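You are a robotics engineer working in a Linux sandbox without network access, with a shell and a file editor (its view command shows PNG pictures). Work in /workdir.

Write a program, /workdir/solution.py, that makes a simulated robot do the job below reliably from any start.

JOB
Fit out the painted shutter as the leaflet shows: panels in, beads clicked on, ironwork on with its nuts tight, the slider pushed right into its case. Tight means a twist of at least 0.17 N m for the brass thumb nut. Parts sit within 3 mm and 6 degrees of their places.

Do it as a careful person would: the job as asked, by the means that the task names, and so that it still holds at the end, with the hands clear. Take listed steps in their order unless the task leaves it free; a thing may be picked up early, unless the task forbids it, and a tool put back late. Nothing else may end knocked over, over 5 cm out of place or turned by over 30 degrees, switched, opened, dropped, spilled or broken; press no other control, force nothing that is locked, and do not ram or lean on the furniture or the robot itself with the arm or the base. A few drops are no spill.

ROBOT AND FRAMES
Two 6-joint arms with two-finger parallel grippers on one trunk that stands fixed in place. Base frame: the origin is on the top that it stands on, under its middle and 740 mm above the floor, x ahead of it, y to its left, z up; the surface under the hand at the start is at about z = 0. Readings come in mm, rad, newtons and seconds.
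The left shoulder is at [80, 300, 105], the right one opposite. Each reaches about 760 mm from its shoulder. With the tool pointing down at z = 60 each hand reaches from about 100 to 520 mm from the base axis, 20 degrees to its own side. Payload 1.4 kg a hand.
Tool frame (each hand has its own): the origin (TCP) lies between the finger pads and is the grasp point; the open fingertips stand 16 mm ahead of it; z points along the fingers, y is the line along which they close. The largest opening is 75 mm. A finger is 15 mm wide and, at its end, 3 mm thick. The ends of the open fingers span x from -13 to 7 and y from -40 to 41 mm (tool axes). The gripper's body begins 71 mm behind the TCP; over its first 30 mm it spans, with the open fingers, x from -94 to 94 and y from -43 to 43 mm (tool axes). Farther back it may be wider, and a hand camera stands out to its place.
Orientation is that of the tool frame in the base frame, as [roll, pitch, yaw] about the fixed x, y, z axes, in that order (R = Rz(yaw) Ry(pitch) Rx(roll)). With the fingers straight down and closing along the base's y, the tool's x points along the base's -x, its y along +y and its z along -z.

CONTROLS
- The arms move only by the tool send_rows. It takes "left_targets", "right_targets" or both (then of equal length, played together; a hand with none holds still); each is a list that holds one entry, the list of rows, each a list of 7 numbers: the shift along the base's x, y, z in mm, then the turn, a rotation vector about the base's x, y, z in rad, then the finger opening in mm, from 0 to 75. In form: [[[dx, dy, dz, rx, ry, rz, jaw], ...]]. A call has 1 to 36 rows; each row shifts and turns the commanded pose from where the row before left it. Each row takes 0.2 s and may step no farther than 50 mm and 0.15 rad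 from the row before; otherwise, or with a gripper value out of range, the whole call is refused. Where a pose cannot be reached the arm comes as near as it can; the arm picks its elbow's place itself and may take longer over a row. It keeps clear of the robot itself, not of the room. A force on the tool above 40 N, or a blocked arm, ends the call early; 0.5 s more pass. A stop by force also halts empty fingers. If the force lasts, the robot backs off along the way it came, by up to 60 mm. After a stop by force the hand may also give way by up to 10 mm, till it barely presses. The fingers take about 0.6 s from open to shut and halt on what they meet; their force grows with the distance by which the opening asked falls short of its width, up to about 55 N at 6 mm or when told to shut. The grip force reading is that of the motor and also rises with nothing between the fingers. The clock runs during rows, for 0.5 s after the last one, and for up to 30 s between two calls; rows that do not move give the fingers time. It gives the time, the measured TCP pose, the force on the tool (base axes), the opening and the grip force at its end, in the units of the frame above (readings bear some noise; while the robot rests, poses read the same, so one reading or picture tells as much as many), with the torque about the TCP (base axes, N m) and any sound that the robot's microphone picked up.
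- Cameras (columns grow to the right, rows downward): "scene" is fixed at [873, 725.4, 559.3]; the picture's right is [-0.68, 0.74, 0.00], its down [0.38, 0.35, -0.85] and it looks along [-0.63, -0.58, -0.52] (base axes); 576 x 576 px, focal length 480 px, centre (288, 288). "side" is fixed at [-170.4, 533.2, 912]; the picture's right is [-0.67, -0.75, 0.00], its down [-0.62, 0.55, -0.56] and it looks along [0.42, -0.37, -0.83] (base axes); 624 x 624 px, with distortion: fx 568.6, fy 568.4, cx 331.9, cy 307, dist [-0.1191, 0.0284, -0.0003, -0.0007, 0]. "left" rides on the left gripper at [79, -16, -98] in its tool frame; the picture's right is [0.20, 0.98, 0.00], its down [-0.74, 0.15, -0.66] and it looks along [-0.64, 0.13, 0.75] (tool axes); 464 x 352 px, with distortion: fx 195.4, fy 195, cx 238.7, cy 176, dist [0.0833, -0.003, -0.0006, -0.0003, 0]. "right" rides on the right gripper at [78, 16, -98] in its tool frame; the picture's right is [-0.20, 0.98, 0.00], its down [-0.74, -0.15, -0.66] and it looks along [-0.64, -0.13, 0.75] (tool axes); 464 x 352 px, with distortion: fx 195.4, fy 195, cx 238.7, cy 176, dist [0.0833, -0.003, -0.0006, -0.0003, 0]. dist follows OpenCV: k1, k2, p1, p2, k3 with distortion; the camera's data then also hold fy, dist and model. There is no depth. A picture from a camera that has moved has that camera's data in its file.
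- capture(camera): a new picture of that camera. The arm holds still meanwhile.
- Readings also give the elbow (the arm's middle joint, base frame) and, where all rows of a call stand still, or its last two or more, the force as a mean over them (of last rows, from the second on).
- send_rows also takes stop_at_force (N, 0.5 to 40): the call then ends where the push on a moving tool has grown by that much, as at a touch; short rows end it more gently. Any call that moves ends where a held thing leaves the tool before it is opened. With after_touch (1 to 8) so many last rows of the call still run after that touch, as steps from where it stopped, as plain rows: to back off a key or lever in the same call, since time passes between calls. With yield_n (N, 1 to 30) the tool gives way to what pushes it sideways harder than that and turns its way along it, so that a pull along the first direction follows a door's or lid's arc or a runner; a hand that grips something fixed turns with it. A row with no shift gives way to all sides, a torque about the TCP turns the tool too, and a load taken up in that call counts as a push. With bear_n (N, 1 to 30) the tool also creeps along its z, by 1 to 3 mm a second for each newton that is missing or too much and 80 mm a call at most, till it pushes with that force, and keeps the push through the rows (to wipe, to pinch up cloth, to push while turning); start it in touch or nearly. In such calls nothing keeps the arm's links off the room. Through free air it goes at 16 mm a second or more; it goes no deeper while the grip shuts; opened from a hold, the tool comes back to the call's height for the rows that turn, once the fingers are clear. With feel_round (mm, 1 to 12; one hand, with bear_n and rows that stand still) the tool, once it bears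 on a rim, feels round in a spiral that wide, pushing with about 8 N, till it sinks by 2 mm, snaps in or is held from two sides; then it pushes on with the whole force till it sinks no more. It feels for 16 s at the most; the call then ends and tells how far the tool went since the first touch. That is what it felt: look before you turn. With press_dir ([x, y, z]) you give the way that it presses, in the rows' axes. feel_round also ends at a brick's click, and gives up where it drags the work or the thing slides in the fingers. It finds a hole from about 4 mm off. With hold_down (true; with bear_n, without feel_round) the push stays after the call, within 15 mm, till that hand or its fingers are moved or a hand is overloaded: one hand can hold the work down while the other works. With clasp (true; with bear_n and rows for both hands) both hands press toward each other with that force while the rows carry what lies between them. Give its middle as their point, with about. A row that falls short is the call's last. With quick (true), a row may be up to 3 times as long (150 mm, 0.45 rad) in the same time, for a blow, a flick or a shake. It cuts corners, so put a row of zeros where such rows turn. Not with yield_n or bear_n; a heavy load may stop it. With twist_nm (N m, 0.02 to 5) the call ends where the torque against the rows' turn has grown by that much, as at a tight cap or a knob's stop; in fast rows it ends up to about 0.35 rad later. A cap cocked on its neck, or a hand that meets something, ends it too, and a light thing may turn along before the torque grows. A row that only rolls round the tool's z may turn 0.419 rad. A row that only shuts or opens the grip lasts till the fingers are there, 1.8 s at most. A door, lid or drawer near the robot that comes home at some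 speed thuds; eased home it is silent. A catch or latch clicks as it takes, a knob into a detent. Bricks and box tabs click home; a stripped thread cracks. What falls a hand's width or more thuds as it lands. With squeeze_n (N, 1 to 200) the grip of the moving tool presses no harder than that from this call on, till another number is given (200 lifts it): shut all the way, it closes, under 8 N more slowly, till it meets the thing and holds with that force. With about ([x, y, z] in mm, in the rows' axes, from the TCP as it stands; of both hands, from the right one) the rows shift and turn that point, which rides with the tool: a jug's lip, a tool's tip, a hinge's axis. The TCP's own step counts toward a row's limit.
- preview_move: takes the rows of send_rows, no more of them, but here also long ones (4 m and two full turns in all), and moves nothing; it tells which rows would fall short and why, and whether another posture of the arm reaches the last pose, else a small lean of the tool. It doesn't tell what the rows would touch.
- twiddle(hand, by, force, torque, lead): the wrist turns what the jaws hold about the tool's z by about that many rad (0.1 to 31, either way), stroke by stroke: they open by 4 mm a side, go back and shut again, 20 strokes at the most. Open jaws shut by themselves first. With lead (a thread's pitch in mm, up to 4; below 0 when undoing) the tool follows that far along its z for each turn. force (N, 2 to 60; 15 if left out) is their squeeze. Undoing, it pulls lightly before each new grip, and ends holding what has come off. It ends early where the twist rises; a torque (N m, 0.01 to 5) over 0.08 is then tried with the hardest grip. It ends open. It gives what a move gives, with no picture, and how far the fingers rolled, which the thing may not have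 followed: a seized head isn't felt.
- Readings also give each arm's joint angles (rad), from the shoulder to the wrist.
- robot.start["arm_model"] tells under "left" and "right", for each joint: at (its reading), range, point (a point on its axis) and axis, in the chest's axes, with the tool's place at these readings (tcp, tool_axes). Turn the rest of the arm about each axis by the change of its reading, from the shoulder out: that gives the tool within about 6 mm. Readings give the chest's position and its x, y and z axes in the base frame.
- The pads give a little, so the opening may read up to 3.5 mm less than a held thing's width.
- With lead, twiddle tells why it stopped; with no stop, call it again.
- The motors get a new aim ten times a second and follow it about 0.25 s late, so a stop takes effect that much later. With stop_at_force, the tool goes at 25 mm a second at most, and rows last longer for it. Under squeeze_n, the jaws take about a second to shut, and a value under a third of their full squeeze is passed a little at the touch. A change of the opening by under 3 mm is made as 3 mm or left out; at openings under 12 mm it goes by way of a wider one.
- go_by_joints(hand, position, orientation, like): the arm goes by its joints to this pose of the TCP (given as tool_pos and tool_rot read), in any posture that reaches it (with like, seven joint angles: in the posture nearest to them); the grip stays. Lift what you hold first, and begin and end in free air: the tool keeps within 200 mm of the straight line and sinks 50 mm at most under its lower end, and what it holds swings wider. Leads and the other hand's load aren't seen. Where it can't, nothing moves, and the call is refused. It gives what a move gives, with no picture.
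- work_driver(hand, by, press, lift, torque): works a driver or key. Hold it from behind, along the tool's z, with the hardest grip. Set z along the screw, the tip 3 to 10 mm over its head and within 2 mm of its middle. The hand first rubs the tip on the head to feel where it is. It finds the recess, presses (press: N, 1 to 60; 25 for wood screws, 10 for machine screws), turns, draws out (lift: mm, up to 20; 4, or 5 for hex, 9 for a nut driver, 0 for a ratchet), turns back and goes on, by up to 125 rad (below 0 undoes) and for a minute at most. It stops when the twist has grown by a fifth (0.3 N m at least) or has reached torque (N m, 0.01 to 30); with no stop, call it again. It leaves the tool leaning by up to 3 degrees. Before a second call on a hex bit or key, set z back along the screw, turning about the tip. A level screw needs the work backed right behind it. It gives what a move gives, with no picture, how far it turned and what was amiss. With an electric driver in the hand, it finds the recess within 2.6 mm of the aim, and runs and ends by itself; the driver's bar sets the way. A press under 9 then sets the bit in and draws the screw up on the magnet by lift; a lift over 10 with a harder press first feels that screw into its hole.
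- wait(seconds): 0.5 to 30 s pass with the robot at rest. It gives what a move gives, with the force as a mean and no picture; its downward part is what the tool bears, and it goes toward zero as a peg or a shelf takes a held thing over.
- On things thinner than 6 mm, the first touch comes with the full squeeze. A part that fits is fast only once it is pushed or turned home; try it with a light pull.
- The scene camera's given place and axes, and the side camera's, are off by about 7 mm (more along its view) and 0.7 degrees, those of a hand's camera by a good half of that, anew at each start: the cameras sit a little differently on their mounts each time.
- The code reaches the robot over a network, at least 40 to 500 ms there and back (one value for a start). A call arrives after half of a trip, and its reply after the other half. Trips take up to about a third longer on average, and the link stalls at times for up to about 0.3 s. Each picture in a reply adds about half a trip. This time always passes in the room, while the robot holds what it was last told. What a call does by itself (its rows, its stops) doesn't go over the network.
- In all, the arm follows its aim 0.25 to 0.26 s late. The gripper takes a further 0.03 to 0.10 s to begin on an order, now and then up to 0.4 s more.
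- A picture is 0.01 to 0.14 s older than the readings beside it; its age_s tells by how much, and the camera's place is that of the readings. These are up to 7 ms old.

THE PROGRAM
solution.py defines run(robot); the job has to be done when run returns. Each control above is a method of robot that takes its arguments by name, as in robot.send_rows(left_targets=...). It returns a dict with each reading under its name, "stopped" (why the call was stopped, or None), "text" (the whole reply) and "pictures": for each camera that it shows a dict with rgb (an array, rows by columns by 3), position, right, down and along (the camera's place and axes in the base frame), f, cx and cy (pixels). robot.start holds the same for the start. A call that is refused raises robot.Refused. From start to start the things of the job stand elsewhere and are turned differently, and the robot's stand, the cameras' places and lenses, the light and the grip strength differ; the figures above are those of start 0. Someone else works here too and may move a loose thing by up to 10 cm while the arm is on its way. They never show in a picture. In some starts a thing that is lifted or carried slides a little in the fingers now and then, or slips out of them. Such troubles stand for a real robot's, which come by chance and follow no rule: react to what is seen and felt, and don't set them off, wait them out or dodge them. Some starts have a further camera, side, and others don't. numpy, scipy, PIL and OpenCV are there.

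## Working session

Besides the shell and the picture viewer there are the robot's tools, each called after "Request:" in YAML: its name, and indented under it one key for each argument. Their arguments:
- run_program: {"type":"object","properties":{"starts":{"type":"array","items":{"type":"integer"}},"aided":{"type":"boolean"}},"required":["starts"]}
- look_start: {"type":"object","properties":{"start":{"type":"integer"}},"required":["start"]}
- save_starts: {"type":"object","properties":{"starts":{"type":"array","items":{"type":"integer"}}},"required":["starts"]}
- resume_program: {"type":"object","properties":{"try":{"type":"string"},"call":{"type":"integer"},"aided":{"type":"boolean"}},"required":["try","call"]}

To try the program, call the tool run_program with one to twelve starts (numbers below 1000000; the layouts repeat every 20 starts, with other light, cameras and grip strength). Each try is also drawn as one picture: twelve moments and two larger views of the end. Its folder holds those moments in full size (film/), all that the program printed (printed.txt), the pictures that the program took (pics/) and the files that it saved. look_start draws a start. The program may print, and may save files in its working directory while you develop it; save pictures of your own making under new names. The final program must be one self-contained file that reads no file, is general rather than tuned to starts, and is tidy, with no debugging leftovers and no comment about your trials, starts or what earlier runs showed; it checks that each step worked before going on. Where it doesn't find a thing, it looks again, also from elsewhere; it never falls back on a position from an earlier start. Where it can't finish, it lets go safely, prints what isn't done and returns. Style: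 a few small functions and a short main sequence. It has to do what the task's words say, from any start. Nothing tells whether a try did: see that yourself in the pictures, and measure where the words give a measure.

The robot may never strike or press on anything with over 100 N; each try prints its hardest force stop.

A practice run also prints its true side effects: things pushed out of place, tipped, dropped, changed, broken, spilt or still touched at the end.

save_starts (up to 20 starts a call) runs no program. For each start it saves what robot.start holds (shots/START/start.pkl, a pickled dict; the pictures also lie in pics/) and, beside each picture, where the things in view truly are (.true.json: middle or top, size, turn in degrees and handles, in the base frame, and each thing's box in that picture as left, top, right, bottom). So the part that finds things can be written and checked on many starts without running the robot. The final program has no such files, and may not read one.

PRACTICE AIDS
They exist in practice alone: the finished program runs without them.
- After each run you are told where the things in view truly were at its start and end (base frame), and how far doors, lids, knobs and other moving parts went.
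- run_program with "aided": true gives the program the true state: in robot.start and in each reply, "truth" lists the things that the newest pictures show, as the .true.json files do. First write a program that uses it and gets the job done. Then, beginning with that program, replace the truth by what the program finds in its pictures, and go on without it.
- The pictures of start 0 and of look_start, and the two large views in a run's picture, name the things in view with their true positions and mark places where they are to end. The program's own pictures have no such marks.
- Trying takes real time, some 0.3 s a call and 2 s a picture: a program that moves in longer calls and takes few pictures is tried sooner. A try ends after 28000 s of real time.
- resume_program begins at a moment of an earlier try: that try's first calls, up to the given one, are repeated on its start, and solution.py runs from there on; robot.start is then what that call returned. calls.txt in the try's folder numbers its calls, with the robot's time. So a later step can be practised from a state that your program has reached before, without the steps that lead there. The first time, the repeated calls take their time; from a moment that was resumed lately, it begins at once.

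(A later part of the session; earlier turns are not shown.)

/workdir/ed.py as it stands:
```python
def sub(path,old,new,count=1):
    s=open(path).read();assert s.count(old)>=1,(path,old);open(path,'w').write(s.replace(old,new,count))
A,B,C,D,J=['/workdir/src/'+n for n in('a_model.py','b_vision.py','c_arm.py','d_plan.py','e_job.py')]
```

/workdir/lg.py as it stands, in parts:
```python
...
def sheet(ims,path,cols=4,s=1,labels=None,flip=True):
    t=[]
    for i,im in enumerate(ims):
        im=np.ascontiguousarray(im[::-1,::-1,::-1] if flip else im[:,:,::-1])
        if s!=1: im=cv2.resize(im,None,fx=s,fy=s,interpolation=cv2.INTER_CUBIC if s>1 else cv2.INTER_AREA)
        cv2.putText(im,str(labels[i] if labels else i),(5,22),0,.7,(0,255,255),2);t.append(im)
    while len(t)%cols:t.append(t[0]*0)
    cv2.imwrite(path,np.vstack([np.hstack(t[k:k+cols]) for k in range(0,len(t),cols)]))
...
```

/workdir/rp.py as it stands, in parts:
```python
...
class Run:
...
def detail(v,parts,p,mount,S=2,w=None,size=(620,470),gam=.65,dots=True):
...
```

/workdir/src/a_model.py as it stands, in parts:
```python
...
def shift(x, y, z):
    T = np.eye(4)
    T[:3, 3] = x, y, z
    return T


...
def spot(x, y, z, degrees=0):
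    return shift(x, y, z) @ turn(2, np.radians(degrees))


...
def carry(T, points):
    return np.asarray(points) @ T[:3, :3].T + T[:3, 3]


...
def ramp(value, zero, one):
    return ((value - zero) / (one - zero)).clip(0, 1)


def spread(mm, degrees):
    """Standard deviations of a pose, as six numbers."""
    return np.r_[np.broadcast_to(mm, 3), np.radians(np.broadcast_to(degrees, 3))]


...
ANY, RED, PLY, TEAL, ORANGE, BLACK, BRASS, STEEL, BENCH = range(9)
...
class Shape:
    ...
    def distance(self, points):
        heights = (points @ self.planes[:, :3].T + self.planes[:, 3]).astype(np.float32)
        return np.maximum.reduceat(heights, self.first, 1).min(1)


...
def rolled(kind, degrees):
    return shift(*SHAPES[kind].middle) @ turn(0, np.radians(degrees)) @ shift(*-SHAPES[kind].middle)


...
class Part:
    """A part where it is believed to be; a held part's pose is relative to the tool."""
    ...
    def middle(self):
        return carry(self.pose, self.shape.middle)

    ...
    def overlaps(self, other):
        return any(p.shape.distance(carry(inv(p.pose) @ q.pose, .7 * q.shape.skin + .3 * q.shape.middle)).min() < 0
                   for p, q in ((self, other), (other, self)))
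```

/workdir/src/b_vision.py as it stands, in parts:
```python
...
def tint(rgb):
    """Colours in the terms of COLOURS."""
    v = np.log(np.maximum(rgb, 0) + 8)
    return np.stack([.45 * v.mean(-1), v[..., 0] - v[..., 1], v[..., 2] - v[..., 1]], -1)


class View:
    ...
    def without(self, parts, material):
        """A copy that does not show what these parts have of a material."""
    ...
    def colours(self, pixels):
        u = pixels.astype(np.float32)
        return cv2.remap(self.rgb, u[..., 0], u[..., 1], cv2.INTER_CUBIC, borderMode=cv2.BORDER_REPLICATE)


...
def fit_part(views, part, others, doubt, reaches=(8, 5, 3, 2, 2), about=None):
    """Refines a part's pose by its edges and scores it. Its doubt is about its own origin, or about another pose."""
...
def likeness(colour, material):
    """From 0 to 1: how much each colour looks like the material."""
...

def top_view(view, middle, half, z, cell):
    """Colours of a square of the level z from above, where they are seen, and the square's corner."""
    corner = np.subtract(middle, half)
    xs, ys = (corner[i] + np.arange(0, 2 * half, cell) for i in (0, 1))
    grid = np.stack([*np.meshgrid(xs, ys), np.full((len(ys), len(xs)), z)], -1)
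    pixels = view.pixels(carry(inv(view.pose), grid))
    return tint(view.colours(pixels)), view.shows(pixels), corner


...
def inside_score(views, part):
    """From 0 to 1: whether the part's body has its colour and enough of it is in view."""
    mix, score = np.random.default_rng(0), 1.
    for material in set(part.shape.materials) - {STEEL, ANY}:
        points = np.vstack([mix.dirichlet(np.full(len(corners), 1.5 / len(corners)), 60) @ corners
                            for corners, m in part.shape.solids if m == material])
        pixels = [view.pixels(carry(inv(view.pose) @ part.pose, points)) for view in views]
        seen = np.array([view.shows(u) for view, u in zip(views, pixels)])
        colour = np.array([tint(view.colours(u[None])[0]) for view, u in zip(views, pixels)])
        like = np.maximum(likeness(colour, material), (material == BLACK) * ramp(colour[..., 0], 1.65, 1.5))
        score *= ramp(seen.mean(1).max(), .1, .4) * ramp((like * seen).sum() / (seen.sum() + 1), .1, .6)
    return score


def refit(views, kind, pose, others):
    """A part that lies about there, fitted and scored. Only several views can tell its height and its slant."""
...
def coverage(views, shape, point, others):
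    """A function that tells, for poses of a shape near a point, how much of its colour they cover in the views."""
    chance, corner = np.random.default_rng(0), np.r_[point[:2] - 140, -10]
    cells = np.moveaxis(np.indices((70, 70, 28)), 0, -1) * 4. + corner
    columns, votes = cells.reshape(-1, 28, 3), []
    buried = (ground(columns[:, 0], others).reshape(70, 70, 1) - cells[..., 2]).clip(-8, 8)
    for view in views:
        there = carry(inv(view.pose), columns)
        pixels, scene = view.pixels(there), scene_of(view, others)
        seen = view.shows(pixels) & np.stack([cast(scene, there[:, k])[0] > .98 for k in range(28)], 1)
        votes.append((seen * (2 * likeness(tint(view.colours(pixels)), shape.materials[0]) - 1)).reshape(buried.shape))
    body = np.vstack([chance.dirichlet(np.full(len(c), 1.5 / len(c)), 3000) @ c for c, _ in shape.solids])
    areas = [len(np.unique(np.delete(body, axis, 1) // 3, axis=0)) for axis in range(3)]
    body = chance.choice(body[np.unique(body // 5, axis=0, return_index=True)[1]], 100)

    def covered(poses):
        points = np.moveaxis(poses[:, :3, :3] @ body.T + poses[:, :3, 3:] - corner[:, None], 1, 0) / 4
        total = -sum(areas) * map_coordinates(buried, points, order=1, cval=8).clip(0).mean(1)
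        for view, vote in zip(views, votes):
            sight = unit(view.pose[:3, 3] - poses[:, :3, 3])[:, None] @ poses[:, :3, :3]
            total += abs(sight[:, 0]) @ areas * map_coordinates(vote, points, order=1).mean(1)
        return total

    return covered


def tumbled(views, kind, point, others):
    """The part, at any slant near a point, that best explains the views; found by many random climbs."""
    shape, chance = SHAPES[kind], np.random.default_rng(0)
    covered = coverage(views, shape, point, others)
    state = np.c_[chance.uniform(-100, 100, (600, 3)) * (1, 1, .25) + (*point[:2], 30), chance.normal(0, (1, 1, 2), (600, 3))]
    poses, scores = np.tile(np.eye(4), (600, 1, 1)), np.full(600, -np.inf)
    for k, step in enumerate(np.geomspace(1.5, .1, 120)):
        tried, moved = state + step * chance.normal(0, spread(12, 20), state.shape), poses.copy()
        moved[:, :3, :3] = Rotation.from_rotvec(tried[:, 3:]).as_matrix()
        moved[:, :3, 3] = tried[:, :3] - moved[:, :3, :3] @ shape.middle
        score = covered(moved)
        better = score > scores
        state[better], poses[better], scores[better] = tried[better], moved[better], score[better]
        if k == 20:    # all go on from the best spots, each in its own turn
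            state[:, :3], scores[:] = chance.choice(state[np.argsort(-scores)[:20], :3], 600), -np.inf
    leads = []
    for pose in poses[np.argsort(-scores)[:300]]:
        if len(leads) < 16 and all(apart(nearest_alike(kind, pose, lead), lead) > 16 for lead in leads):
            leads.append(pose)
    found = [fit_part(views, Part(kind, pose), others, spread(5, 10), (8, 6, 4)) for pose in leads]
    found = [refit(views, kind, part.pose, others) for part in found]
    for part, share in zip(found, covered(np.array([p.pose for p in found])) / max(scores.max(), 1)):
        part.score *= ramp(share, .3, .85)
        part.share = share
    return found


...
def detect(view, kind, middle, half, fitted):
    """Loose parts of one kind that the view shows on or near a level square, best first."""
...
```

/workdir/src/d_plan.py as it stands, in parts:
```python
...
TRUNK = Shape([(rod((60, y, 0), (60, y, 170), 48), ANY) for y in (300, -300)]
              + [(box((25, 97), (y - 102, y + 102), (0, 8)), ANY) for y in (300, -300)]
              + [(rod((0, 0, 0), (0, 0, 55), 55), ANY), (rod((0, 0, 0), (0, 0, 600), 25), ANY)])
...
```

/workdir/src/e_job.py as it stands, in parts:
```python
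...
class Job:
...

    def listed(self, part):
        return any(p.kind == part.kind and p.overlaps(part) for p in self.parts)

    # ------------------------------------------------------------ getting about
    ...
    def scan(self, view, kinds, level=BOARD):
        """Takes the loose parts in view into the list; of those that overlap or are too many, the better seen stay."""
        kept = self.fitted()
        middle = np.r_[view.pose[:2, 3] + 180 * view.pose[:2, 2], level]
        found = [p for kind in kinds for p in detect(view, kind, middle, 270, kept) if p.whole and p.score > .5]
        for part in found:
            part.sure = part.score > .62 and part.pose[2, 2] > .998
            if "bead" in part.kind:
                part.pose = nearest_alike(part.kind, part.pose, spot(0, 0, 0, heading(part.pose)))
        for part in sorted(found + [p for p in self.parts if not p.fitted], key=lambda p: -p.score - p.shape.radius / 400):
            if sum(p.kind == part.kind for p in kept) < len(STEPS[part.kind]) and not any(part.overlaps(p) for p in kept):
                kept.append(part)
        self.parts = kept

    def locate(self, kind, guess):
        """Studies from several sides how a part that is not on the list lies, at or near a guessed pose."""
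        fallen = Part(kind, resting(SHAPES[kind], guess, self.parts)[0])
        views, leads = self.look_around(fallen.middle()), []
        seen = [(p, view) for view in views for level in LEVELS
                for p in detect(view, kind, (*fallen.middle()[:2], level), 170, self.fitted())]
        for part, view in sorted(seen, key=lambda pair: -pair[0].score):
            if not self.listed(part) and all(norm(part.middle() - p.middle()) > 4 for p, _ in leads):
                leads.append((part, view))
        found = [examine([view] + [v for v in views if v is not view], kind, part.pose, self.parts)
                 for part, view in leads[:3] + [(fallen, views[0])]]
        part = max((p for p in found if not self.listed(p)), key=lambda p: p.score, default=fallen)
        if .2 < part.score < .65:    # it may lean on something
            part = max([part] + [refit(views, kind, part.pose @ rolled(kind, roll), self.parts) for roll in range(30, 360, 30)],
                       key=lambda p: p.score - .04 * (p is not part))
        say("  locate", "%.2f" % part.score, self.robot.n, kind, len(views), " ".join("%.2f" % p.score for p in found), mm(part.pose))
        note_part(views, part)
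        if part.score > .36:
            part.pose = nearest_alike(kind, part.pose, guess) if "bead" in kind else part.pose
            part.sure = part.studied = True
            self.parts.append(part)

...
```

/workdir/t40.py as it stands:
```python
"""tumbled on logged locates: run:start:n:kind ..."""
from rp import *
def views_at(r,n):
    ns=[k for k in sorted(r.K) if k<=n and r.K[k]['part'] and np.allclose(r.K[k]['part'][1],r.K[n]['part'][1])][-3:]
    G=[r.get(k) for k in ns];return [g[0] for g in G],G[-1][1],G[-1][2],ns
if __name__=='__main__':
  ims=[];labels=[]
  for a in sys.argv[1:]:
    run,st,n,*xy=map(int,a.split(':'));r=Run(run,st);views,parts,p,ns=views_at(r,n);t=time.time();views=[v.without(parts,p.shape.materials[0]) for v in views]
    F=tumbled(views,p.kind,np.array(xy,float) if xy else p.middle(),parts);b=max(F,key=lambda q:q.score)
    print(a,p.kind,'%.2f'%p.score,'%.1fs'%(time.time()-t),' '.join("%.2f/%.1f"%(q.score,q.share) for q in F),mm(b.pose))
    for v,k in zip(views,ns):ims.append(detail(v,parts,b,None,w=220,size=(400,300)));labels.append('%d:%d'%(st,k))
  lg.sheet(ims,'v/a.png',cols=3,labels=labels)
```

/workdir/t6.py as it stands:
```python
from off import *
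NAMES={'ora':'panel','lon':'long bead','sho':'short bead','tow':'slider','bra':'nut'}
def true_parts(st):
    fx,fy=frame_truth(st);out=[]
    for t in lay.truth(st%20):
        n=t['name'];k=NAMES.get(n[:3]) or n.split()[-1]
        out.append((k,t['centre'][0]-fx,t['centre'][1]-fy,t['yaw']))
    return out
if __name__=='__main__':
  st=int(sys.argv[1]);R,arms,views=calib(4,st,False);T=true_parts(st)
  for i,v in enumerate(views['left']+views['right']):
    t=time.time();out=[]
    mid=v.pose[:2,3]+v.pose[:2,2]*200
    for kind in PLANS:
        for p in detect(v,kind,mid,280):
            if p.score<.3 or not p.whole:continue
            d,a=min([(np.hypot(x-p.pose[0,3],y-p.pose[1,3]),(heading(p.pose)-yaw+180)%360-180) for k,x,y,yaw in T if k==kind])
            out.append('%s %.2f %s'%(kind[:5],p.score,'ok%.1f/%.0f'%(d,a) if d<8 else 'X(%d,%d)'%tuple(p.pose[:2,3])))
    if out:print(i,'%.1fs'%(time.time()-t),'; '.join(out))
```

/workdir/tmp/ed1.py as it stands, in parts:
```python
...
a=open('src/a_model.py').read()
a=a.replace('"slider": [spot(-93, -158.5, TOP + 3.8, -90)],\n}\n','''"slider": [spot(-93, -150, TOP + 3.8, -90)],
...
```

View /workdir/v/a.png

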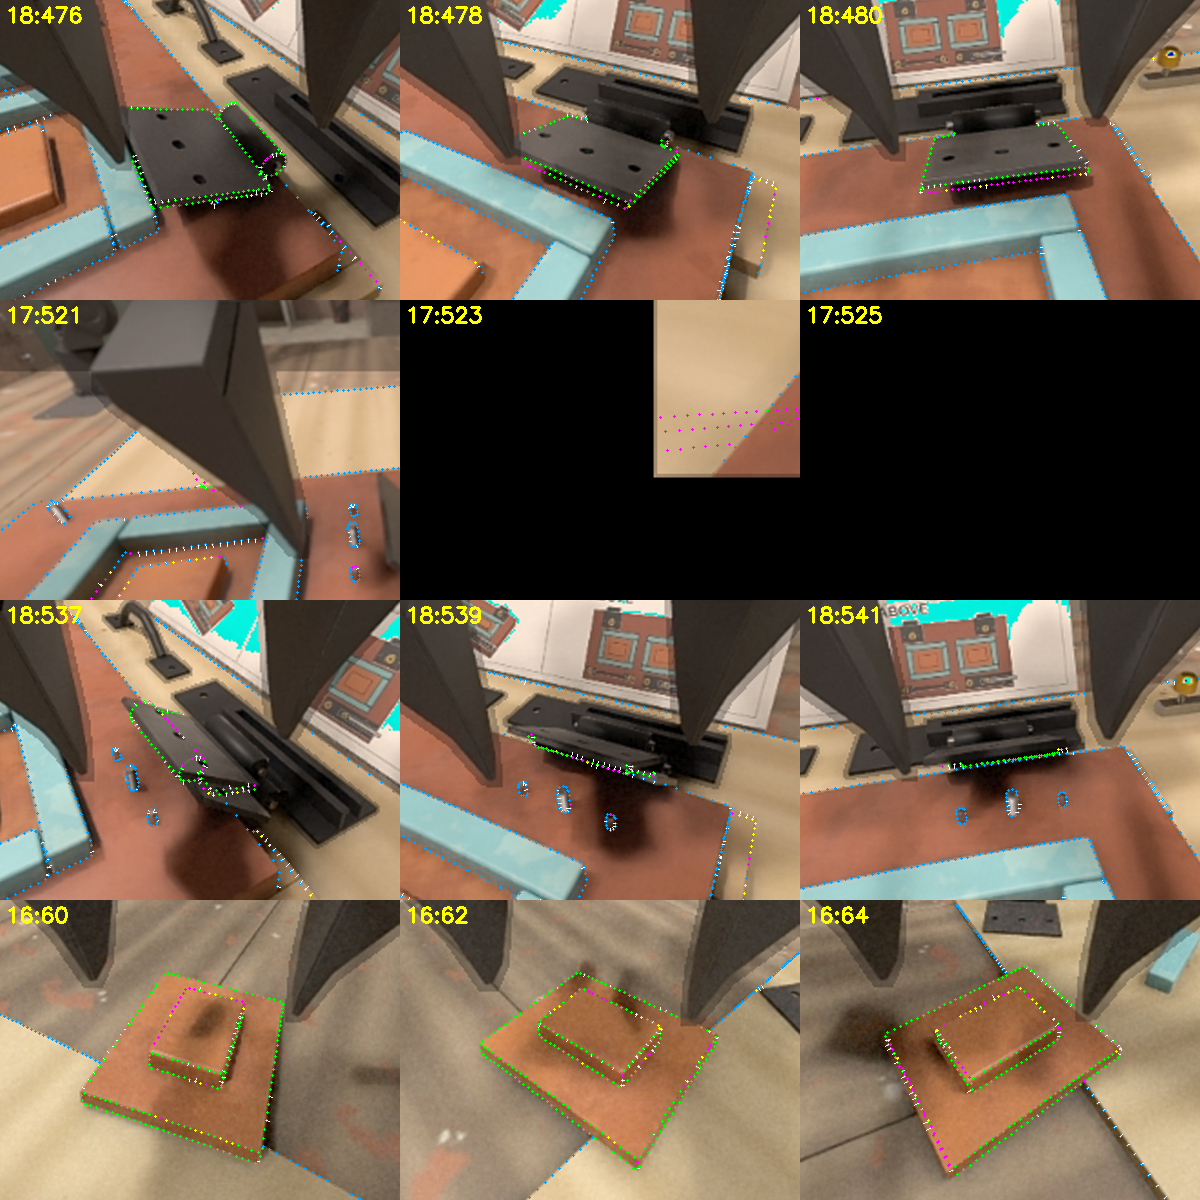

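```bash
cd /workdir && cat mock.py; cat st.py; ls runs | tail -30; nproc; free -g
```

```text
"""dev only: kinematic stand-in for logic tests.  python mock.py START [slip_every]"""
import sys,pickle,copy,os,numpy as np,cv2
sys.path.insert(0,'/workdir')
import solution as S
from solution import *
from t6 import true_parts
from off import frame_truth
RGB=np.array([np.exp(c[0]/.45-(c[1]+c[2])/3)*np.exp([c[1],0,c[2]])-8 for c in COLOURS]);RGB[BENCH]=(110,95,78);RGB[STEEL]=(190,190,195);RGB[BLACK]=(40,40,40)
class Mock:
    class Refused(Exception):pass
    def __init__(s,st,slip=0):
        s.start=pickle.load(open(f'/workdir/shots/{st}/start.pkl','rb'));s.state={k:v for k,v in s.start.items() if k!='pictures'}
        s.W=shift(*frame_truth(st),0);s.arms={n:Arm(s,n,set()) for n in('left','right')};s.T={n:a.foot@a.reading() for n,a in s.arms.items()}
        s.parts=[Part(k,spot(x,y,ground(np.array([[x,y,0.]]))[0],yaw+(90 if k=='short bead' else 0))) for k,x,y,yaw in true_parts(st)]
        s.parts+=[Part('nut',spot(x,-418,9)) for x in(-25,31,87,143)]
        for p in s.parts:
            if st in(2,19) and p.kind=='short bead' and p.pose[0,3]<-150:p.pose=resting(p.shape,spot(-170,140,0,90)@rolled(p.kind,90),[])[0]
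        s.held={n:None for n in s.arms};s.w={n:75. for n in s.arms};s.t=0;s.slip=slip;s.picks=0;s.turned=0;s.rng=np.random.default_rng(st);s.doom=None
    def reply(s,**k):
        for n,T in s.T.items():
            s.state.update({n+'_tool_pos':T[:3,3].tolist(),n+'_tool_rot':Rotation.from_matrix(T[:3,:3]).as_euler('xyz').tolist(),n+'_gripper_width':s.w[n]})
        return {**s.state,'stopped':None,'text':'','time_s':s.t,**k}
    def drop(s,n,tumble=False):
        p=s.held[n][0];s.held[n]=None
        if min(norm((p.pose-q)[:3,3]) for q in STEPS[p.kind])<7 and p.pose[2,2]>.9:
            p.pose=min((v for q in STEPS[p.kind] for v in variants(p.kind,q)),key=lambda v:apart(v,p.pose));return
        roll=stance(p.kind,p.pose) if not tumble else s.rng.choice((0,*ROLLS.get(p.kind,())))
        print('   mock drop',p.kind,roll,p.middle()) if tumble or roll else 0
        p.pose=resting(p.shape,spot(*p.middle()[:2],0,heading(p.pose)+tumble*s.rng.uniform(-40,40))@laid(p.kind,roll),[q for q in s.parts if q is not p])[-1]
    def send_rows(s,**k):
        n='left' if 'left_targets' in k else 'right';rows=k[n+'_targets'][0];out={};assert 1<=len(rows)<=36
        for r in rows:
            q=3 if k.get('quick') else 1
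            if norm(r[:3])>50*q or norm(r[3:6])>.15*q:raise s.Refused('row too long')
            T=s.T[n].copy();T[:3,3]+=r[:3];T[:3,:3]=cv2.Rodrigues(np.array(r[3:6]))[0]@T[:3,:3];s.T[n]=T;s.t+=.2;tool=inv(s.W)@T
            if s.held[n]:
                p=s.held[n][0];q=min(STEPS[p.kind],key=lambda q:norm((q-p.pose)[:3,3]));d=(tool@s.held[n][1]-q)[:3,3];out_,_,last=ENTRIES[p.kind];last=last*(s.turned<1)
                if norm(d)<16 and d@out_<last:T[:3,3]+=out_*(last-d@out_);tool=inv(s.W)@T
            if slack(inverse(inv(s.arms[n].foot)@T))<-.01:print('   unreachable row',inverse(inv(s.arms[n].foot)@T).round(2))
            if r[6]==0 and not s.held[n]:
                s.w[n]=0
                for p in s.parts:
                    for g in GRIPS[p.kind]:
                        if norm((p.pose@g.pose-tool)[:3,3])<6 and abs((p.pose@g.pose)[:3,1]@tool[:3,1])>.95:s.held[n]=(p,inv(tool)@p.pose);s.w[n]=g.width-1
                if 'squeeze_n' not in k:
                    s.picks+=1;s.turned=0;s.doom=int(s.rng.integers(3,14)) if s.slip and s.picks%s.slip==0 else None
            elif r[6]>0:
                s.w[n]=r[6]
                if s.held[n]:s.drop(n)
            if s.held[n]:
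                s.held[n][0].pose=tool@s.held[n][1]
                if s.doom is not None:
                    s.doom-=1
                    if s.doom<0:s.drop(n,True);s.w[n]=0;s.doom=None;return s.reply(stopped='it left the tool')
                if 'twist_nm' in k:
                    s.turned-=r[5]
                    if s.turned>39:return s.reply(stopped='twist')
        s.state[n+'_moment']=[0,0,.3*(s.turned>39)]
        if k.get('bear_n',0)>17:out['heard']='snap'
        return s.reply(**out)
    def preview_move(s,**k):
        assert len(list(k.values())[0][0])<=36;s.previews=getattr(s,'previews',0)+1;return {'every row is in reach':1,'text':''}
    def twiddle(s,**k):return s.reply(stopped='twist')
    def capture(s,camera):
        a=s.arms[camera];cam=s.T[camera]@a.given_mount;pic=dict(s.start['pictures'][camera]);pic.update(position=cam[:3,3],right=cam[:3,0],down=cam[:3,1],along=cam[:3,2])
        v=View(pic);u=np.stack(np.meshgrid(np.arange(0,464,2)+.5,np.arange(0,352,2)+.5),-1).reshape(-1,1,2)
        K=np.array([[v.focal[0],0,v.centre[0]],[0,v.focal[1],v.centre[1]],[0,0,1]]);rays=np.c_[cv2.undistortPoints(u,K,v.lens)[:,0],np.ones(len(u))]
        back=inv(cam)@s.W;_,m,nr=cast([(SHUTTER,back)]+[(p.shape,back@p.pose) for p in s.parts],rays)
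        im=cv2.resize((RGB[m]*(.7+.35*abs(nr@back[:3,2]))[:,None]).reshape(176,232,3).clip(0,255).astype(np.uint8),(464,352),interpolation=cv2.INTER_LINEAR)
        for f in v.pixels(carry(inv(a.given_mount),a.fingers(s.w[camera]))):cv2.fillPoly(im,[np.rint(16*np.vstack([f,(f[-1,0],400),(f[0,0],400)])).astype(np.int32)],(25,25,25),cv2.LINE_AA,4)
        pic['rgb']=im;return {'pictures':{camera:pic}}
if __name__=='__main__':
    m=Mock(int(sys.argv[1]),int(sys.argv[2]) if len(sys.argv)>2 else 0);d=f'/workdir/tmp/mock{sys.argv[1]}';os.makedirs(d,exist_ok=True);os.chdir(d);S.say=lambda *a,end='\n':print(*a,end=end,flush=True);S.run(m)
    print('left over:',[(p.kind,p.pose[:3,3]) for p in m.parts if min(norm((p.pose-q)[:3,3]) for q in STEPS[p.kind])>3][:4],'time',m.t,'previews',getattr(m,'previews',0))
"""st.py RUN: insertions per kind (number of in? checks till done), troubles"""
import sys,glob,re,collections
run=int(sys.argv[1]);S=collections.defaultdict(list);T=collections.Counter()
for f in sorted(glob.glob(f'runs/{run:03d}_start*/say.txt')):
    st=f.split('start')[1].split('/')[0];kind=None;n=0;z=None
    for l in open(f):
        m=re.match(r'(panel|long bead|short bead|hinge|case|handle|nut|slider) \d',l)
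        if m:kind=m.group(1);n=0
        if 'in?' in l:n+=1;z=float(re.search(r'\((.*?)\)',l).group(1).split()[2])
        if ('result' in l or 'stroke ' in l or 'does not go in' in l) and n:
            S[kind].append('%s%s'%('x' if 'go in' in l else n if n>1 else '.','' if n==1 else '@'+st)+('(%.1f)'%z if kind=='nut' else ''));n=0
            if kind=='nut' and run==8:break
for k,v in S.items():print(k,len(v),' '.join(v).replace('. ','.'))
007_start3
007_start5
007_start7
007_start8
008_start0
008_start1
008_start10
008_start11
008_start15
008_start16
008_start17
008_start18
008_start19
008_start2
008_start3
008_start5
009_start2
009_start3
010_start0
010_start1
010_start10
010_start11
010_start15
010_start16
010_start17
010_start18
010_start19
010_start2
010_start3
010_start5
2
               total        used        free      shared  buff/cache   available
Mem:               3           0           3           0           0           3
Swap:              0           0           0
```

```bash
cd /workdir && cat > /tmp/q.py <<'E'
from t40 import *
r=Run(10,17);views,parts,p,ns=views_at(r,525)
ims=[]
for v in views:
    ims.append(detail(v,parts,None,None,size=(464,352),dots=False))
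for v in views:
    v2=v.without(parts,BLACK)
    l=likeness(tint(v.rgb),BLACK)*v2.free
    ims.append(np.repeat((l*255).astype(np.uint8)[...,None],3,2))
lg.sheet(ims,'v/a.png',cols=3)
E
PYTHONPATH=. python /tmp/q.py
```

```text
Traceback (most recent call last):
  File "/tmp/q.py", line 1, in <module>
    from t40 import *
  File "/workdir/t40.py", line 2, in <module>
    from rp import *
  File "/workdir/rp.py", line 1, in <module>
    from off import *
  File "/workdir/off.py", line 3, in <module>
    import lg,lay
  File "/workdir/lg.py", line 1, in <module>
    import pickle,cv2,numpy as np,glob
ModuleNotFoundError: No module named 'cv2'
```

View /workdir/v/a.png

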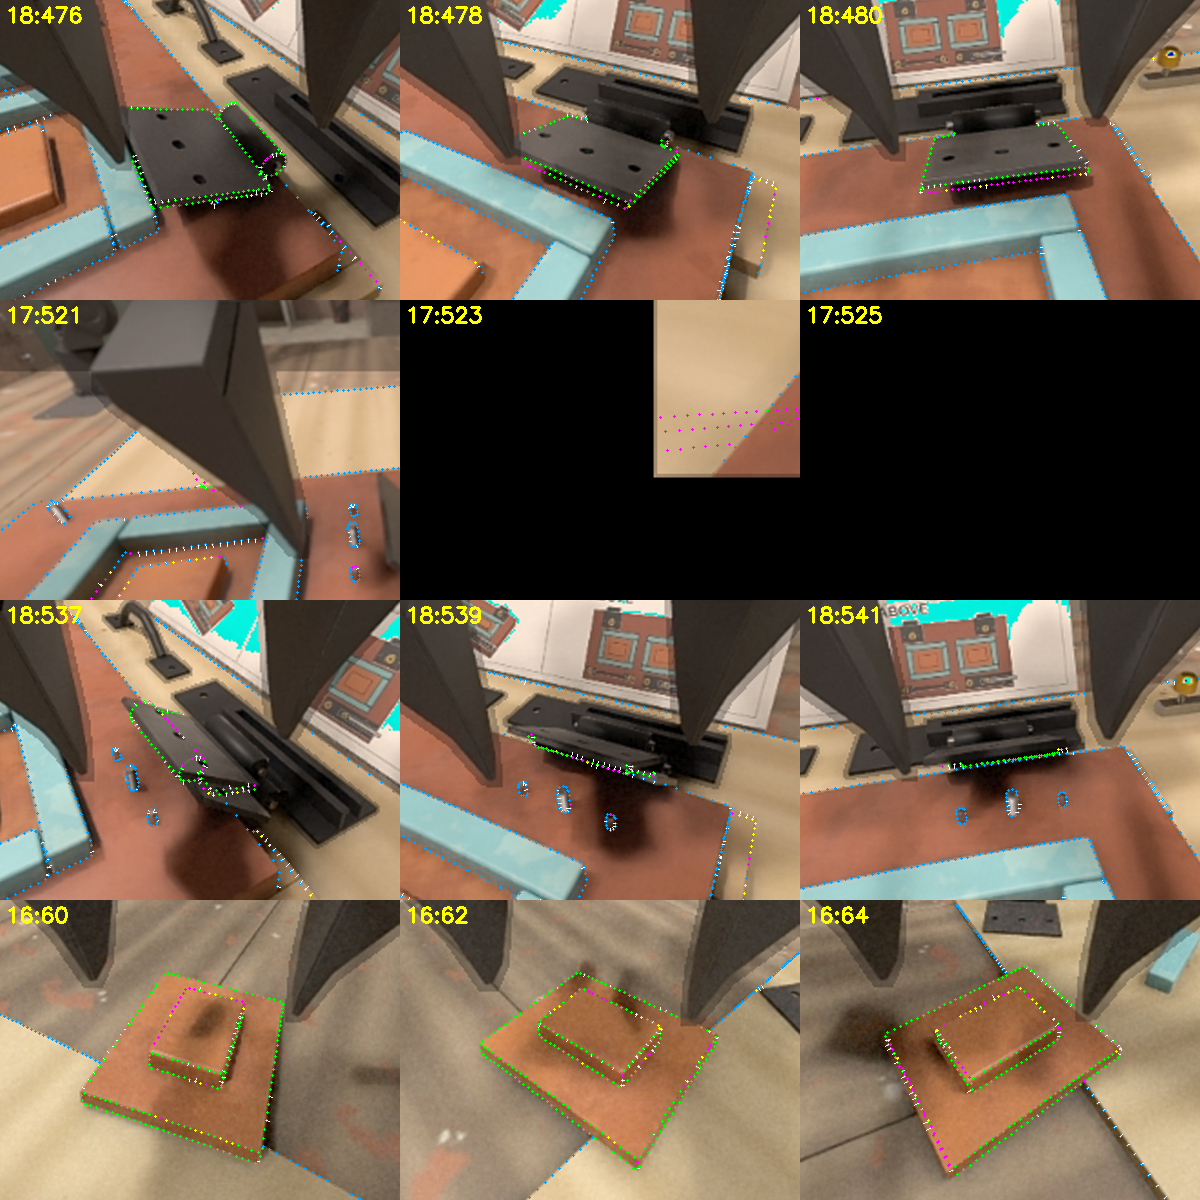

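```bash
cd /workdir && cp /tmp/q.py q.py && python q.py
```

```text
(no output)
```

View /workdir/v/a.png

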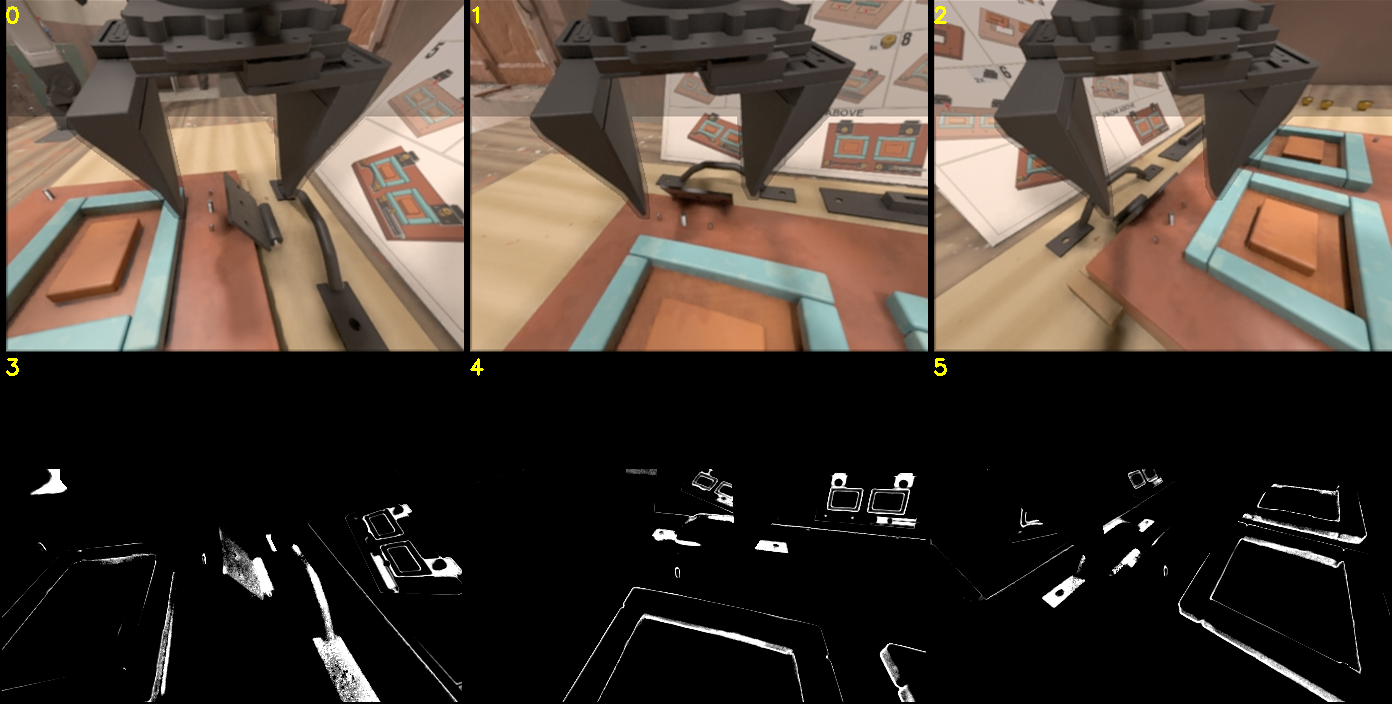

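```bash
cd /workdir && python - <<'E'
from ed import *
sub(B,'''def top_view(view''','''def shaded_likeness(colour, material):
    """The same, but iron may also lie in deep shade."""
    return np.maximum(likeness(colour, material), (material == BLACK) * ramp(colour[..., 0], 1.65, 1.5))


def top_view(view''')
sub(B,'''        like = np.maximum(likeness(colour, material), (material == BLACK) * ramp(colour[..., 0], 1.65, 1.5))
''','''        like = shaded_likeness(colour, material)
''')
sub(B,'''        votes.append((seen * (2 * likeness(tint(view.colours(pixels)), shape.materials[0]) - 1)).reshape(buried.shape))
''','''        like = shaded_likeness(tint(view.colours(pixels)), shape.materials[0])
        votes.append((seen * (2 * ramp(like, 0, .5) - 1)).reshape(buried.shape))
''')
E
python t40.py 10:18:480:103:-125 10:17:525:103:125 10:18:541:103:-125 10:16:64
```

```text
10:18:480:103:-125 hinge 0.34 10.3s 0.19/1.0 0.15/0.6 0.16/0.9 0.20/0.9 0.24/0.9 0.20/0.9 0.25/0.9 0.21/0.9 0.24/0.9 0.19/0.9 0.14/0.8 0.15/0.9 0.20/0.8 0.26/0.8 0.27/0.9 0.19/0.9 (97.9 -133.2 50.9 -31.7 -1.8 151.8)
10:17:525:103:125 hinge 0.43 11.2s 0.73/1.0 0.26/0.8 0.20/0.8 0.19/0.8 0.19/0.8 0.73/1.0 0.09/0.6 0.16/0.6 0.12/0.5 0.10/0.6 0.01/0.3 0.13/0.6 0.14/0.6 0.16/0.6 0.12/0.6 0.15/0.6 (126.9 117.7 35.4 -41.4 41.4 -82.9)
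10:18:541:103:-125 hinge 0.38 11.0s 0.21/0.9 0.22/0.9 0.23/0.9 0.17/0.7 0.12/0.7 0.15/0.8 0.15/0.6 0.22/0.9 0.16/0.7 0.13/0.6 0.14/0.8 0.10/0.6 0.18/0.7 0.18/0.7 0.12/0.6 0.14/0.8 (130.0 -126.5 35.5 43.3 -12.6 156.8)
10:16:64 panel 0.68 9.7s 0.63/1.0 0.26/0.5 0.44/1.0 0.13/0.9 0.63/1.0 0.10/0.4 0.15/0.8 0.18/0.8 0.63/1.0 0.10/0.8 0.08/0.8 (30.9 486.5 4.6 -3.6 4.5 99.6)
```

View /workdir/v/a.png

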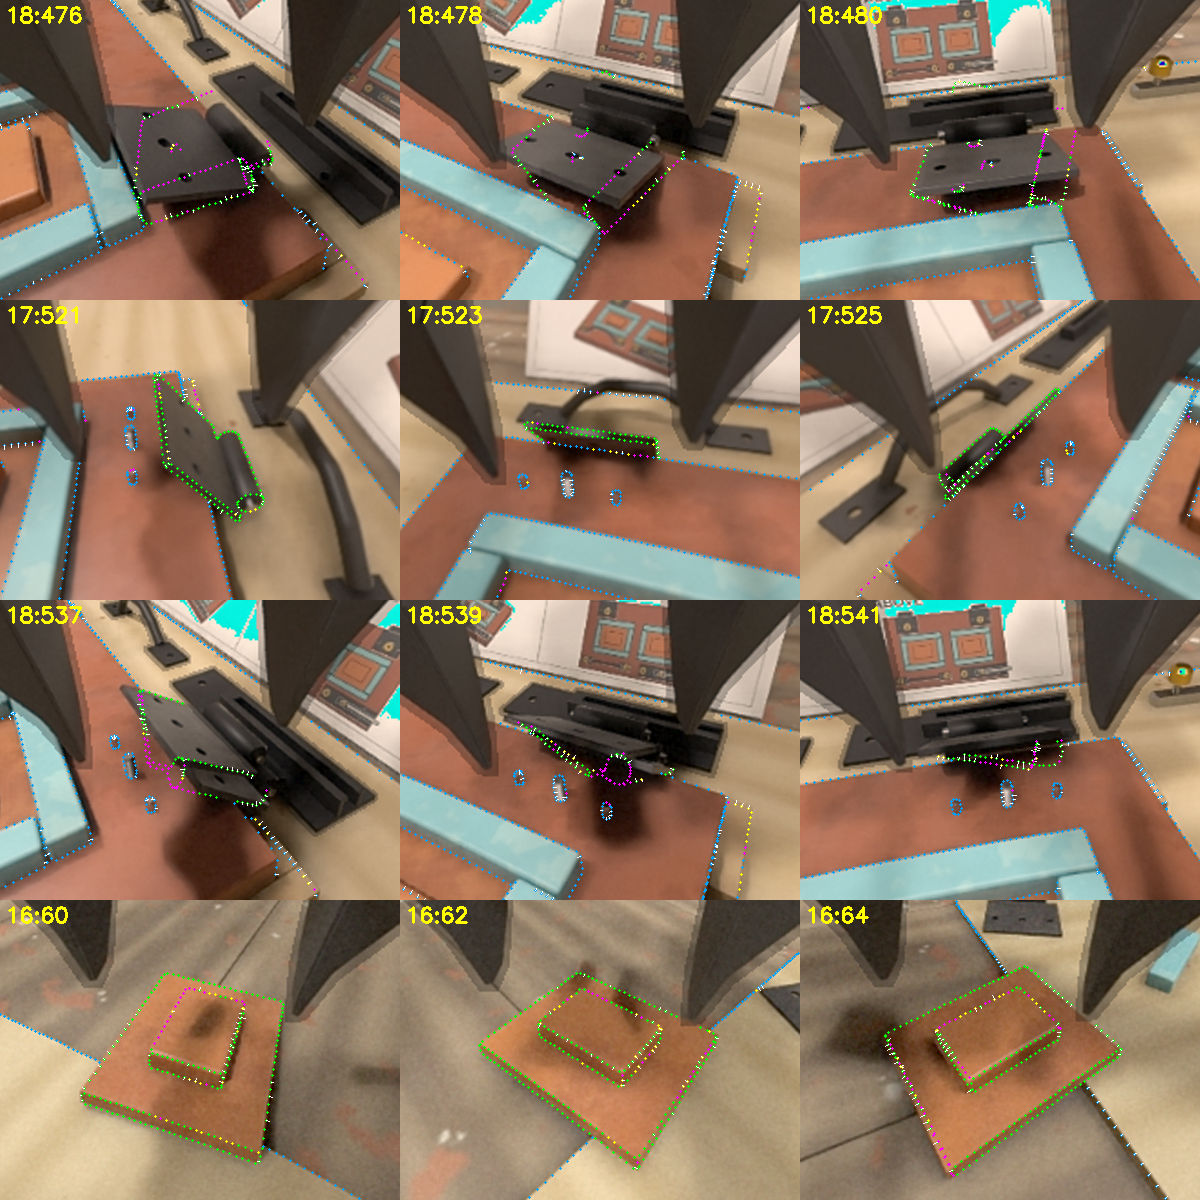

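```bash
cd /workdir && python - <<'E'
from ed import *
sub(B,'''def shaded_likeness(colour, material):
    """The same, but iron may also lie in deep shade."""
    return np.maximum(likeness(colour, material), (material == BLACK) * ramp(colour[..., 0], 1.65, 1.5))
''','''def shaded(colour, material):
    """From 0 to 1: whether each colour may be the material in deep shade."""
    return (material == BLACK) * ramp(colour[..., 0], 1.65, 1.5)
''')
sub(B,'''        like = shaded_likeness(colour, material)
''','''        like = np.maximum(likeness(colour, material), shaded(colour, material))
''')
sub(B,'''        like = shaded_likeness(tint(view.colours(pixels)), shape.materials[0])
        votes.append((seen * (2 * ramp(like, 0, .5) - 1)).reshape(buried.shape))
''','''        colour, material = tint(view.colours(pixels)), shape.materials[0]
        like = np.maximum(2 * ramp(likeness(colour, material), 0, .5), shaded(colour, material))
        votes.append((seen * (like - 1)).reshape(buried.shape))
''')
E
python t40.py 10:18:480:103:-125 10:17:525:103:125 10:18:541:103:-125 10:16:64
```

```text
10:18:480:103:-125 hinge 0.34 10.8s 0.19/1.0 0.20/0.9 0.21/0.9 0.25/0.9 0.27/0.9 0.21/0.9 0.17/0.9 0.27/0.9 0.16/0.8 0.26/0.8 0.22/0.8 0.13/0.8 0.17/0.8 0.24/0.9 0.25/0.8 0.20/0.9 (97.2 -124.4 40.8 14.7 2.6 146.8)
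10:17:525:103:125 hinge 0.43 8.9s 0.73/0.9 0.06/0.4 0.04/0.4 0.13/0.5 0.00/-0.4 0.05/0.5 0.22/0.7 0.00/0.1 0.00/0.1 0.00/0.3 0.00/-0.7 0.00/0.3 0.00/0.1 0.00/0.3 0.00/0.0 0.00/0.3 (126.9 117.7 35.4 -41.4 41.4 -82.9)
10:18:541:103:-125 hinge 0.38 10.1s 0.20/0.7 0.38/0.8 0.24/0.9 0.21/0.8 0.12/0.7 0.26/0.7 0.14/0.6 0.00/-1.0 0.11/0.5 0.23/0.7 0.21/0.6 0.30/0.8 0.20/0.7 0.25/1.0 0.32/0.7 0.00/0.2 (123.5 -130.9 38.5 36.1 35.2 86.6)
10:16:64 panel 0.68 6.7s 0.63/1.0 0.26/0.5 0.44/1.0 0.13/0.9 0.63/1.0 0.10/0.4 0.15/0.8 0.18/0.8 0.63/1.0 0.10/0.8 0.08/0.8 (30.9 486.5 4.6 -3.6 4.5 99.6)
```

```bash
cd /workdir && python - <<'E'
from ed import *
sub(B,'''def shaded(colour, material):
    """From 0 to 1: whether each colour may be the material in deep shade."""
    return (material == BLACK) * ramp(colour[..., 0], 1.65, 1.5)


''','')
sub(B,'''        like = np.maximum(likeness(colour, material), shaded(colour, material))
''','''        like = np.maximum(likeness(colour, material), (material == BLACK) * ramp(colour[..., 0], 1.65, 1.5))
''')
sub(B,'''        colour, material = tint(view.colours(pixels)), shape.materials[0]
        like = np.maximum(2 * ramp(likeness(colour, material), 0, .5), shaded(colour, material))
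        votes.append((seen * (like - 1)).reshape(buried.shape))
''','''        like = ramp(likeness(tint(view.colours(pixels)), shape.materials[0]), 0, .5)
        votes.append((seen * (1.7 * like - .7)).reshape(buried.shape))
''')
sub(B,'''    found = [fit_part(views, Part(kind, pose), others, spread(5, 10), (8, 6, 4)) for pose in leads]
''','''    leads += [leads[0] @ shift(*shape.middle) @ spot(0, 0, 0, degrees) @ shift(*-shape.middle) @ rolled(kind, roll)
              for degrees in range(0, 360, 90) for roll in (0, 180)]
    found = [fit_part(views, Part(kind, pose), others, spread(5, 10), (8, 6, 4)) for pose in leads]
''')
E
python t40.py 10:18:480:103:-125 10:17:525:103:125 10:18:541:103:-125 10:16:64
```

```text
10:18:480:103:-125 hinge 0.34 11.4s 0.30/0.9 0.27/0.9 0.23/1.0 0.29/0.9 0.21/1.0 0.15/0.9 0.22/0.9 0.21/0.8 0.14/0.8 0.28/0.8 0.26/0.9 0.13/0.8 0.25/0.9 0.14/0.8 0.26/0.9 0.19/0.8 0.30/0.9 0.12/0.8 0.15/0.6 0.17/0.7 0.14/0.6 0.12/0.6 0.20/0.8 0.14/0.6 (100.3 -129.2 46.3 -2.3 2.9 156.5)
10:17:525:103:125 hinge 0.43 9.8s 0.00/-3.1 0.22/0.7 0.00/0.3 0.00/0.2 0.00/0.1 0.00/-0.8 0.00/0.2 0.07/0.5 0.00/0.2 0.00/-0.3 0.00/-0.0 0.00/-0.1 0.00/-1.3 0.00/-0.9 0.00/-1.6 0.00/-0.0 0.00/-3.1 0.00/-11.6 0.00/-2.6 0.00/-4.7 0.00/-2.7 0.00/-8.2 0.00/-5.2 0.00/-7.3 (127.9 118.3 37.5 -37.8 44.8 -84.2)
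10:18:541:103:-125 hinge 0.38 12.8s 0.36/0.8 0.23/0.8 0.20/0.6 0.00/-0.7 0.32/0.8 0.25/0.7 0.12/0.6 0.25/0.8 0.17/0.8 0.33/0.8 0.25/0.7 0.24/0.6 0.27/0.8 0.17/0.6 0.23/0.8 0.21/0.7 0.36/0.8 0.21/0.6 0.11/0.5 0.19/0.6 0.03/0.4 0.14/0.5 0.00/0.0 0.07/0.4 (123.1 -130.7 38.6 36.5 35.8 86.4)
10:16:64 panel 0.68 11.4s 0.63/1.0 0.27/0.5 0.57/1.0 0.17/0.9 0.11/0.9 0.15/0.8 0.12/0.9 0.63/1.0 0.25/0.5 0.13/0.8 0.12/0.7 0.63/1.0 0.09/0.4 0.13/0.9 0.11/0.7 (30.9 486.6 4.6 -4.3 -3.4 -80.2)
```

```bash
cd /workdir && python - <<'E'
from ed import *
sub(B,'''def top_view(view''','''def shaded(colour, material):
    """From 0 to 1: whether each colour may be the material in deep shade."""
    return (material == BLACK) * ramp(colour[..., 0], 1.65, 1.5)


def top_view(view''')
sub(B,'''        like = np.maximum(likeness(colour, material), (material == BLACK) * ramp(colour[..., 0], 1.65, 1.5))
''','''        like = np.maximum(likeness(colour, material), shaded(colour, material))
''')
sub(B,'''        like = ramp(likeness(tint(view.colours(pixels)), shape.materials[0]), 0, .5)
        votes.append((seen * (1.7 * like - .7)).reshape(buried.shape))
''','''        colour, material = tint(view.colours(pixels)), shape.materials[0]
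        like = np.maximum(2 * ramp(likeness(colour, material), 0, .5), 1.2 * shaded(colour, material))
        votes.append((seen * (like - 1)).reshape(buried.shape))
''')
sub(B,'''    covered = coverage(views, shape, point, others)
''','''    views = [view.without(others, shape.materials[0]) for view in views]
    covered = coverage(views, shape, point, others)
''')
sub(J,'''        part = max((p for p in found if not self.listed(p)), key=lambda p: p.score, default=fallen)
        if .2 < part.score < .65:    # it may lean on something
            part = max([part] + [refit(views, kind, part.pose @ rolled(kind, roll), self.parts) for roll in range(30, 360, 30)],
                       key=lambda p: p.score - .04 * (p is not part))
''','''        part = max(filter(self.unlisted, found), key=lambda p: p.score, default=fallen)
        if part.score < .62:    # it may lean on something
            found = [refit(views, kind, part.pose @ rolled(kind, roll), self.parts) for roll in range(30, 360, 30)]
            found += tumbled(views, kind, fallen.middle(), self.parts)
            part = max([part, *filter(self.unlisted, found)], key=lambda p: p.score - .04 * (p is not part))
''')
sub(J,'''    def listed(self, part):
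        return any(p.kind == part.kind and p.overlaps(part) for p in self.parts)
''','''    def unlisted(self, part):
        return not any(p.kind == part.kind and p.overlaps(part) for p in self.parts) and not self.robots_foot(part)

    def robots_foot(self, part):
        """Whether what seems to be ironwork is one of the robot's dark feet."""
        skin = carry(self.working.foot @ inv(self.working.stand) @ part.pose, part.shape.skin)
        return part.shape.materials[0] == BLACK and np.median(TRUNK.distance(skin * (1, 1, 0))) < 8
''')
sub(J,'''            if not self.listed(part) and all(''','''            if self.unlisted(part) and all(''')
sub(J,'''        found = [p for kind in kinds for p in detect(view, kind, middle, 270, kept) if p.whole and p.score > .5]
''','''        found = [p for kind in kinds for p in detect(view, kind, middle, 270, kept)
                 if p.whole and p.score > .5 and not self.robots_foot(p)]
''')
E
grep -n "listed" src/*.py; python t40.py  10:17:525:103:125 10:16:64; for s in 0 15 19 11 17 18; do echo == $s; grep -E "FAILED|OVERTIME|calls" runs/010_start$s/say.txt | cut -c1-150; done
```

```text
src/e_job.py:72:    def unlisted(self, part):
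src/e_job.py:167:            if self.unlisted(part) and all(norm(part.middle() - p.middle()) > 4 for p, _ in leads):
src/e_job.py:171:        part = max(filter(self.unlisted, found), key=lambda p: p.score, default=fallen)
src/e_job.py:175:            part = max([part, *filter(self.unlisted, found)], key=lambda p: p.score - .04 * (p is not part))
10:17:525:103:125 hinge 0.43 8.7s 0.35/1.0 0.11/0.5 0.09/0.5 0.19/0.7 0.00/-0.0 0.08/0.5 0.02/0.4 0.00/-0.2 0.06/0.4 0.00/0.1 0.00/0.3 0.00/0.0 0.00/-0.1 0.06/0.4 0.00/0.0 0.03/0.4 0.35/1.0 0.00/-1.2 0.00/-0.0 0.00/-0.7 0.00/-0.2 0.00/-0.6 0.00/0.3 0.00/-1.3 (128.0 117.9 36.8 -38.0 42.7 -84.3)
10:16:64 panel 0.68 8.5s 0.63/1.0 0.26/0.5 0.44/1.0 0.13/0.9 0.63/1.0 0.10/0.4 0.15/0.8 0.18/0.8 0.63/1.0 0.10/0.8 0.08/0.8 0.63/1.0 0.26/0.5 0.13/0.8 0.12/0.7 0.63/1.0 0.10/0.4 0.14/0.9 0.10/0.7 (30.9 486.5 4.6 -3.6 4.5 99.6)
== 0
FAILED nut 3 it was not found
OVERTIME
calls 1707 previews 1547 cpu 1985 waited 3869 wall 7001 sim 4078.4 MB 159
== 15
OVERTIME
calls 1808 previews 2581 cpu 763 waited 5098 wall 7008 sim 3093.3 MB 159
== 19
FAILED nut 4 it was not found
calls 1823 previews 1639 cpu 1361 waited 4557 wall 6908 sim 3676.6 MB 160
== 11
OVERTIME
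calls 1462 previews 455 cpu 537 waited 5782 wall 7002 sim 2493.9 MB 159
== 17
FAILED hinge 1 it lies otherwise than it seemed
OVERTIME
calls 1793 previews 322 cpu 907 waited 5447 wall 7000 sim 3296.0 MB 160
== 18
FAILED hinge 0 it was not found
FAILED hinge 1 it was not found
  stop 12 -0.06 (-1.4 -0.6 0.1 -0.1 0.1 -0.5) F[ 0.8  0.6 -0.6] w22.3 row 3: the torque grew by the amount asked 0.02 0.07 0.03 0.02 0.01 0.02 0.03 0.
calls 1909 previews 204 cpu 637 waited 5729 wall 7003 sim 3403.1 MB 160
```

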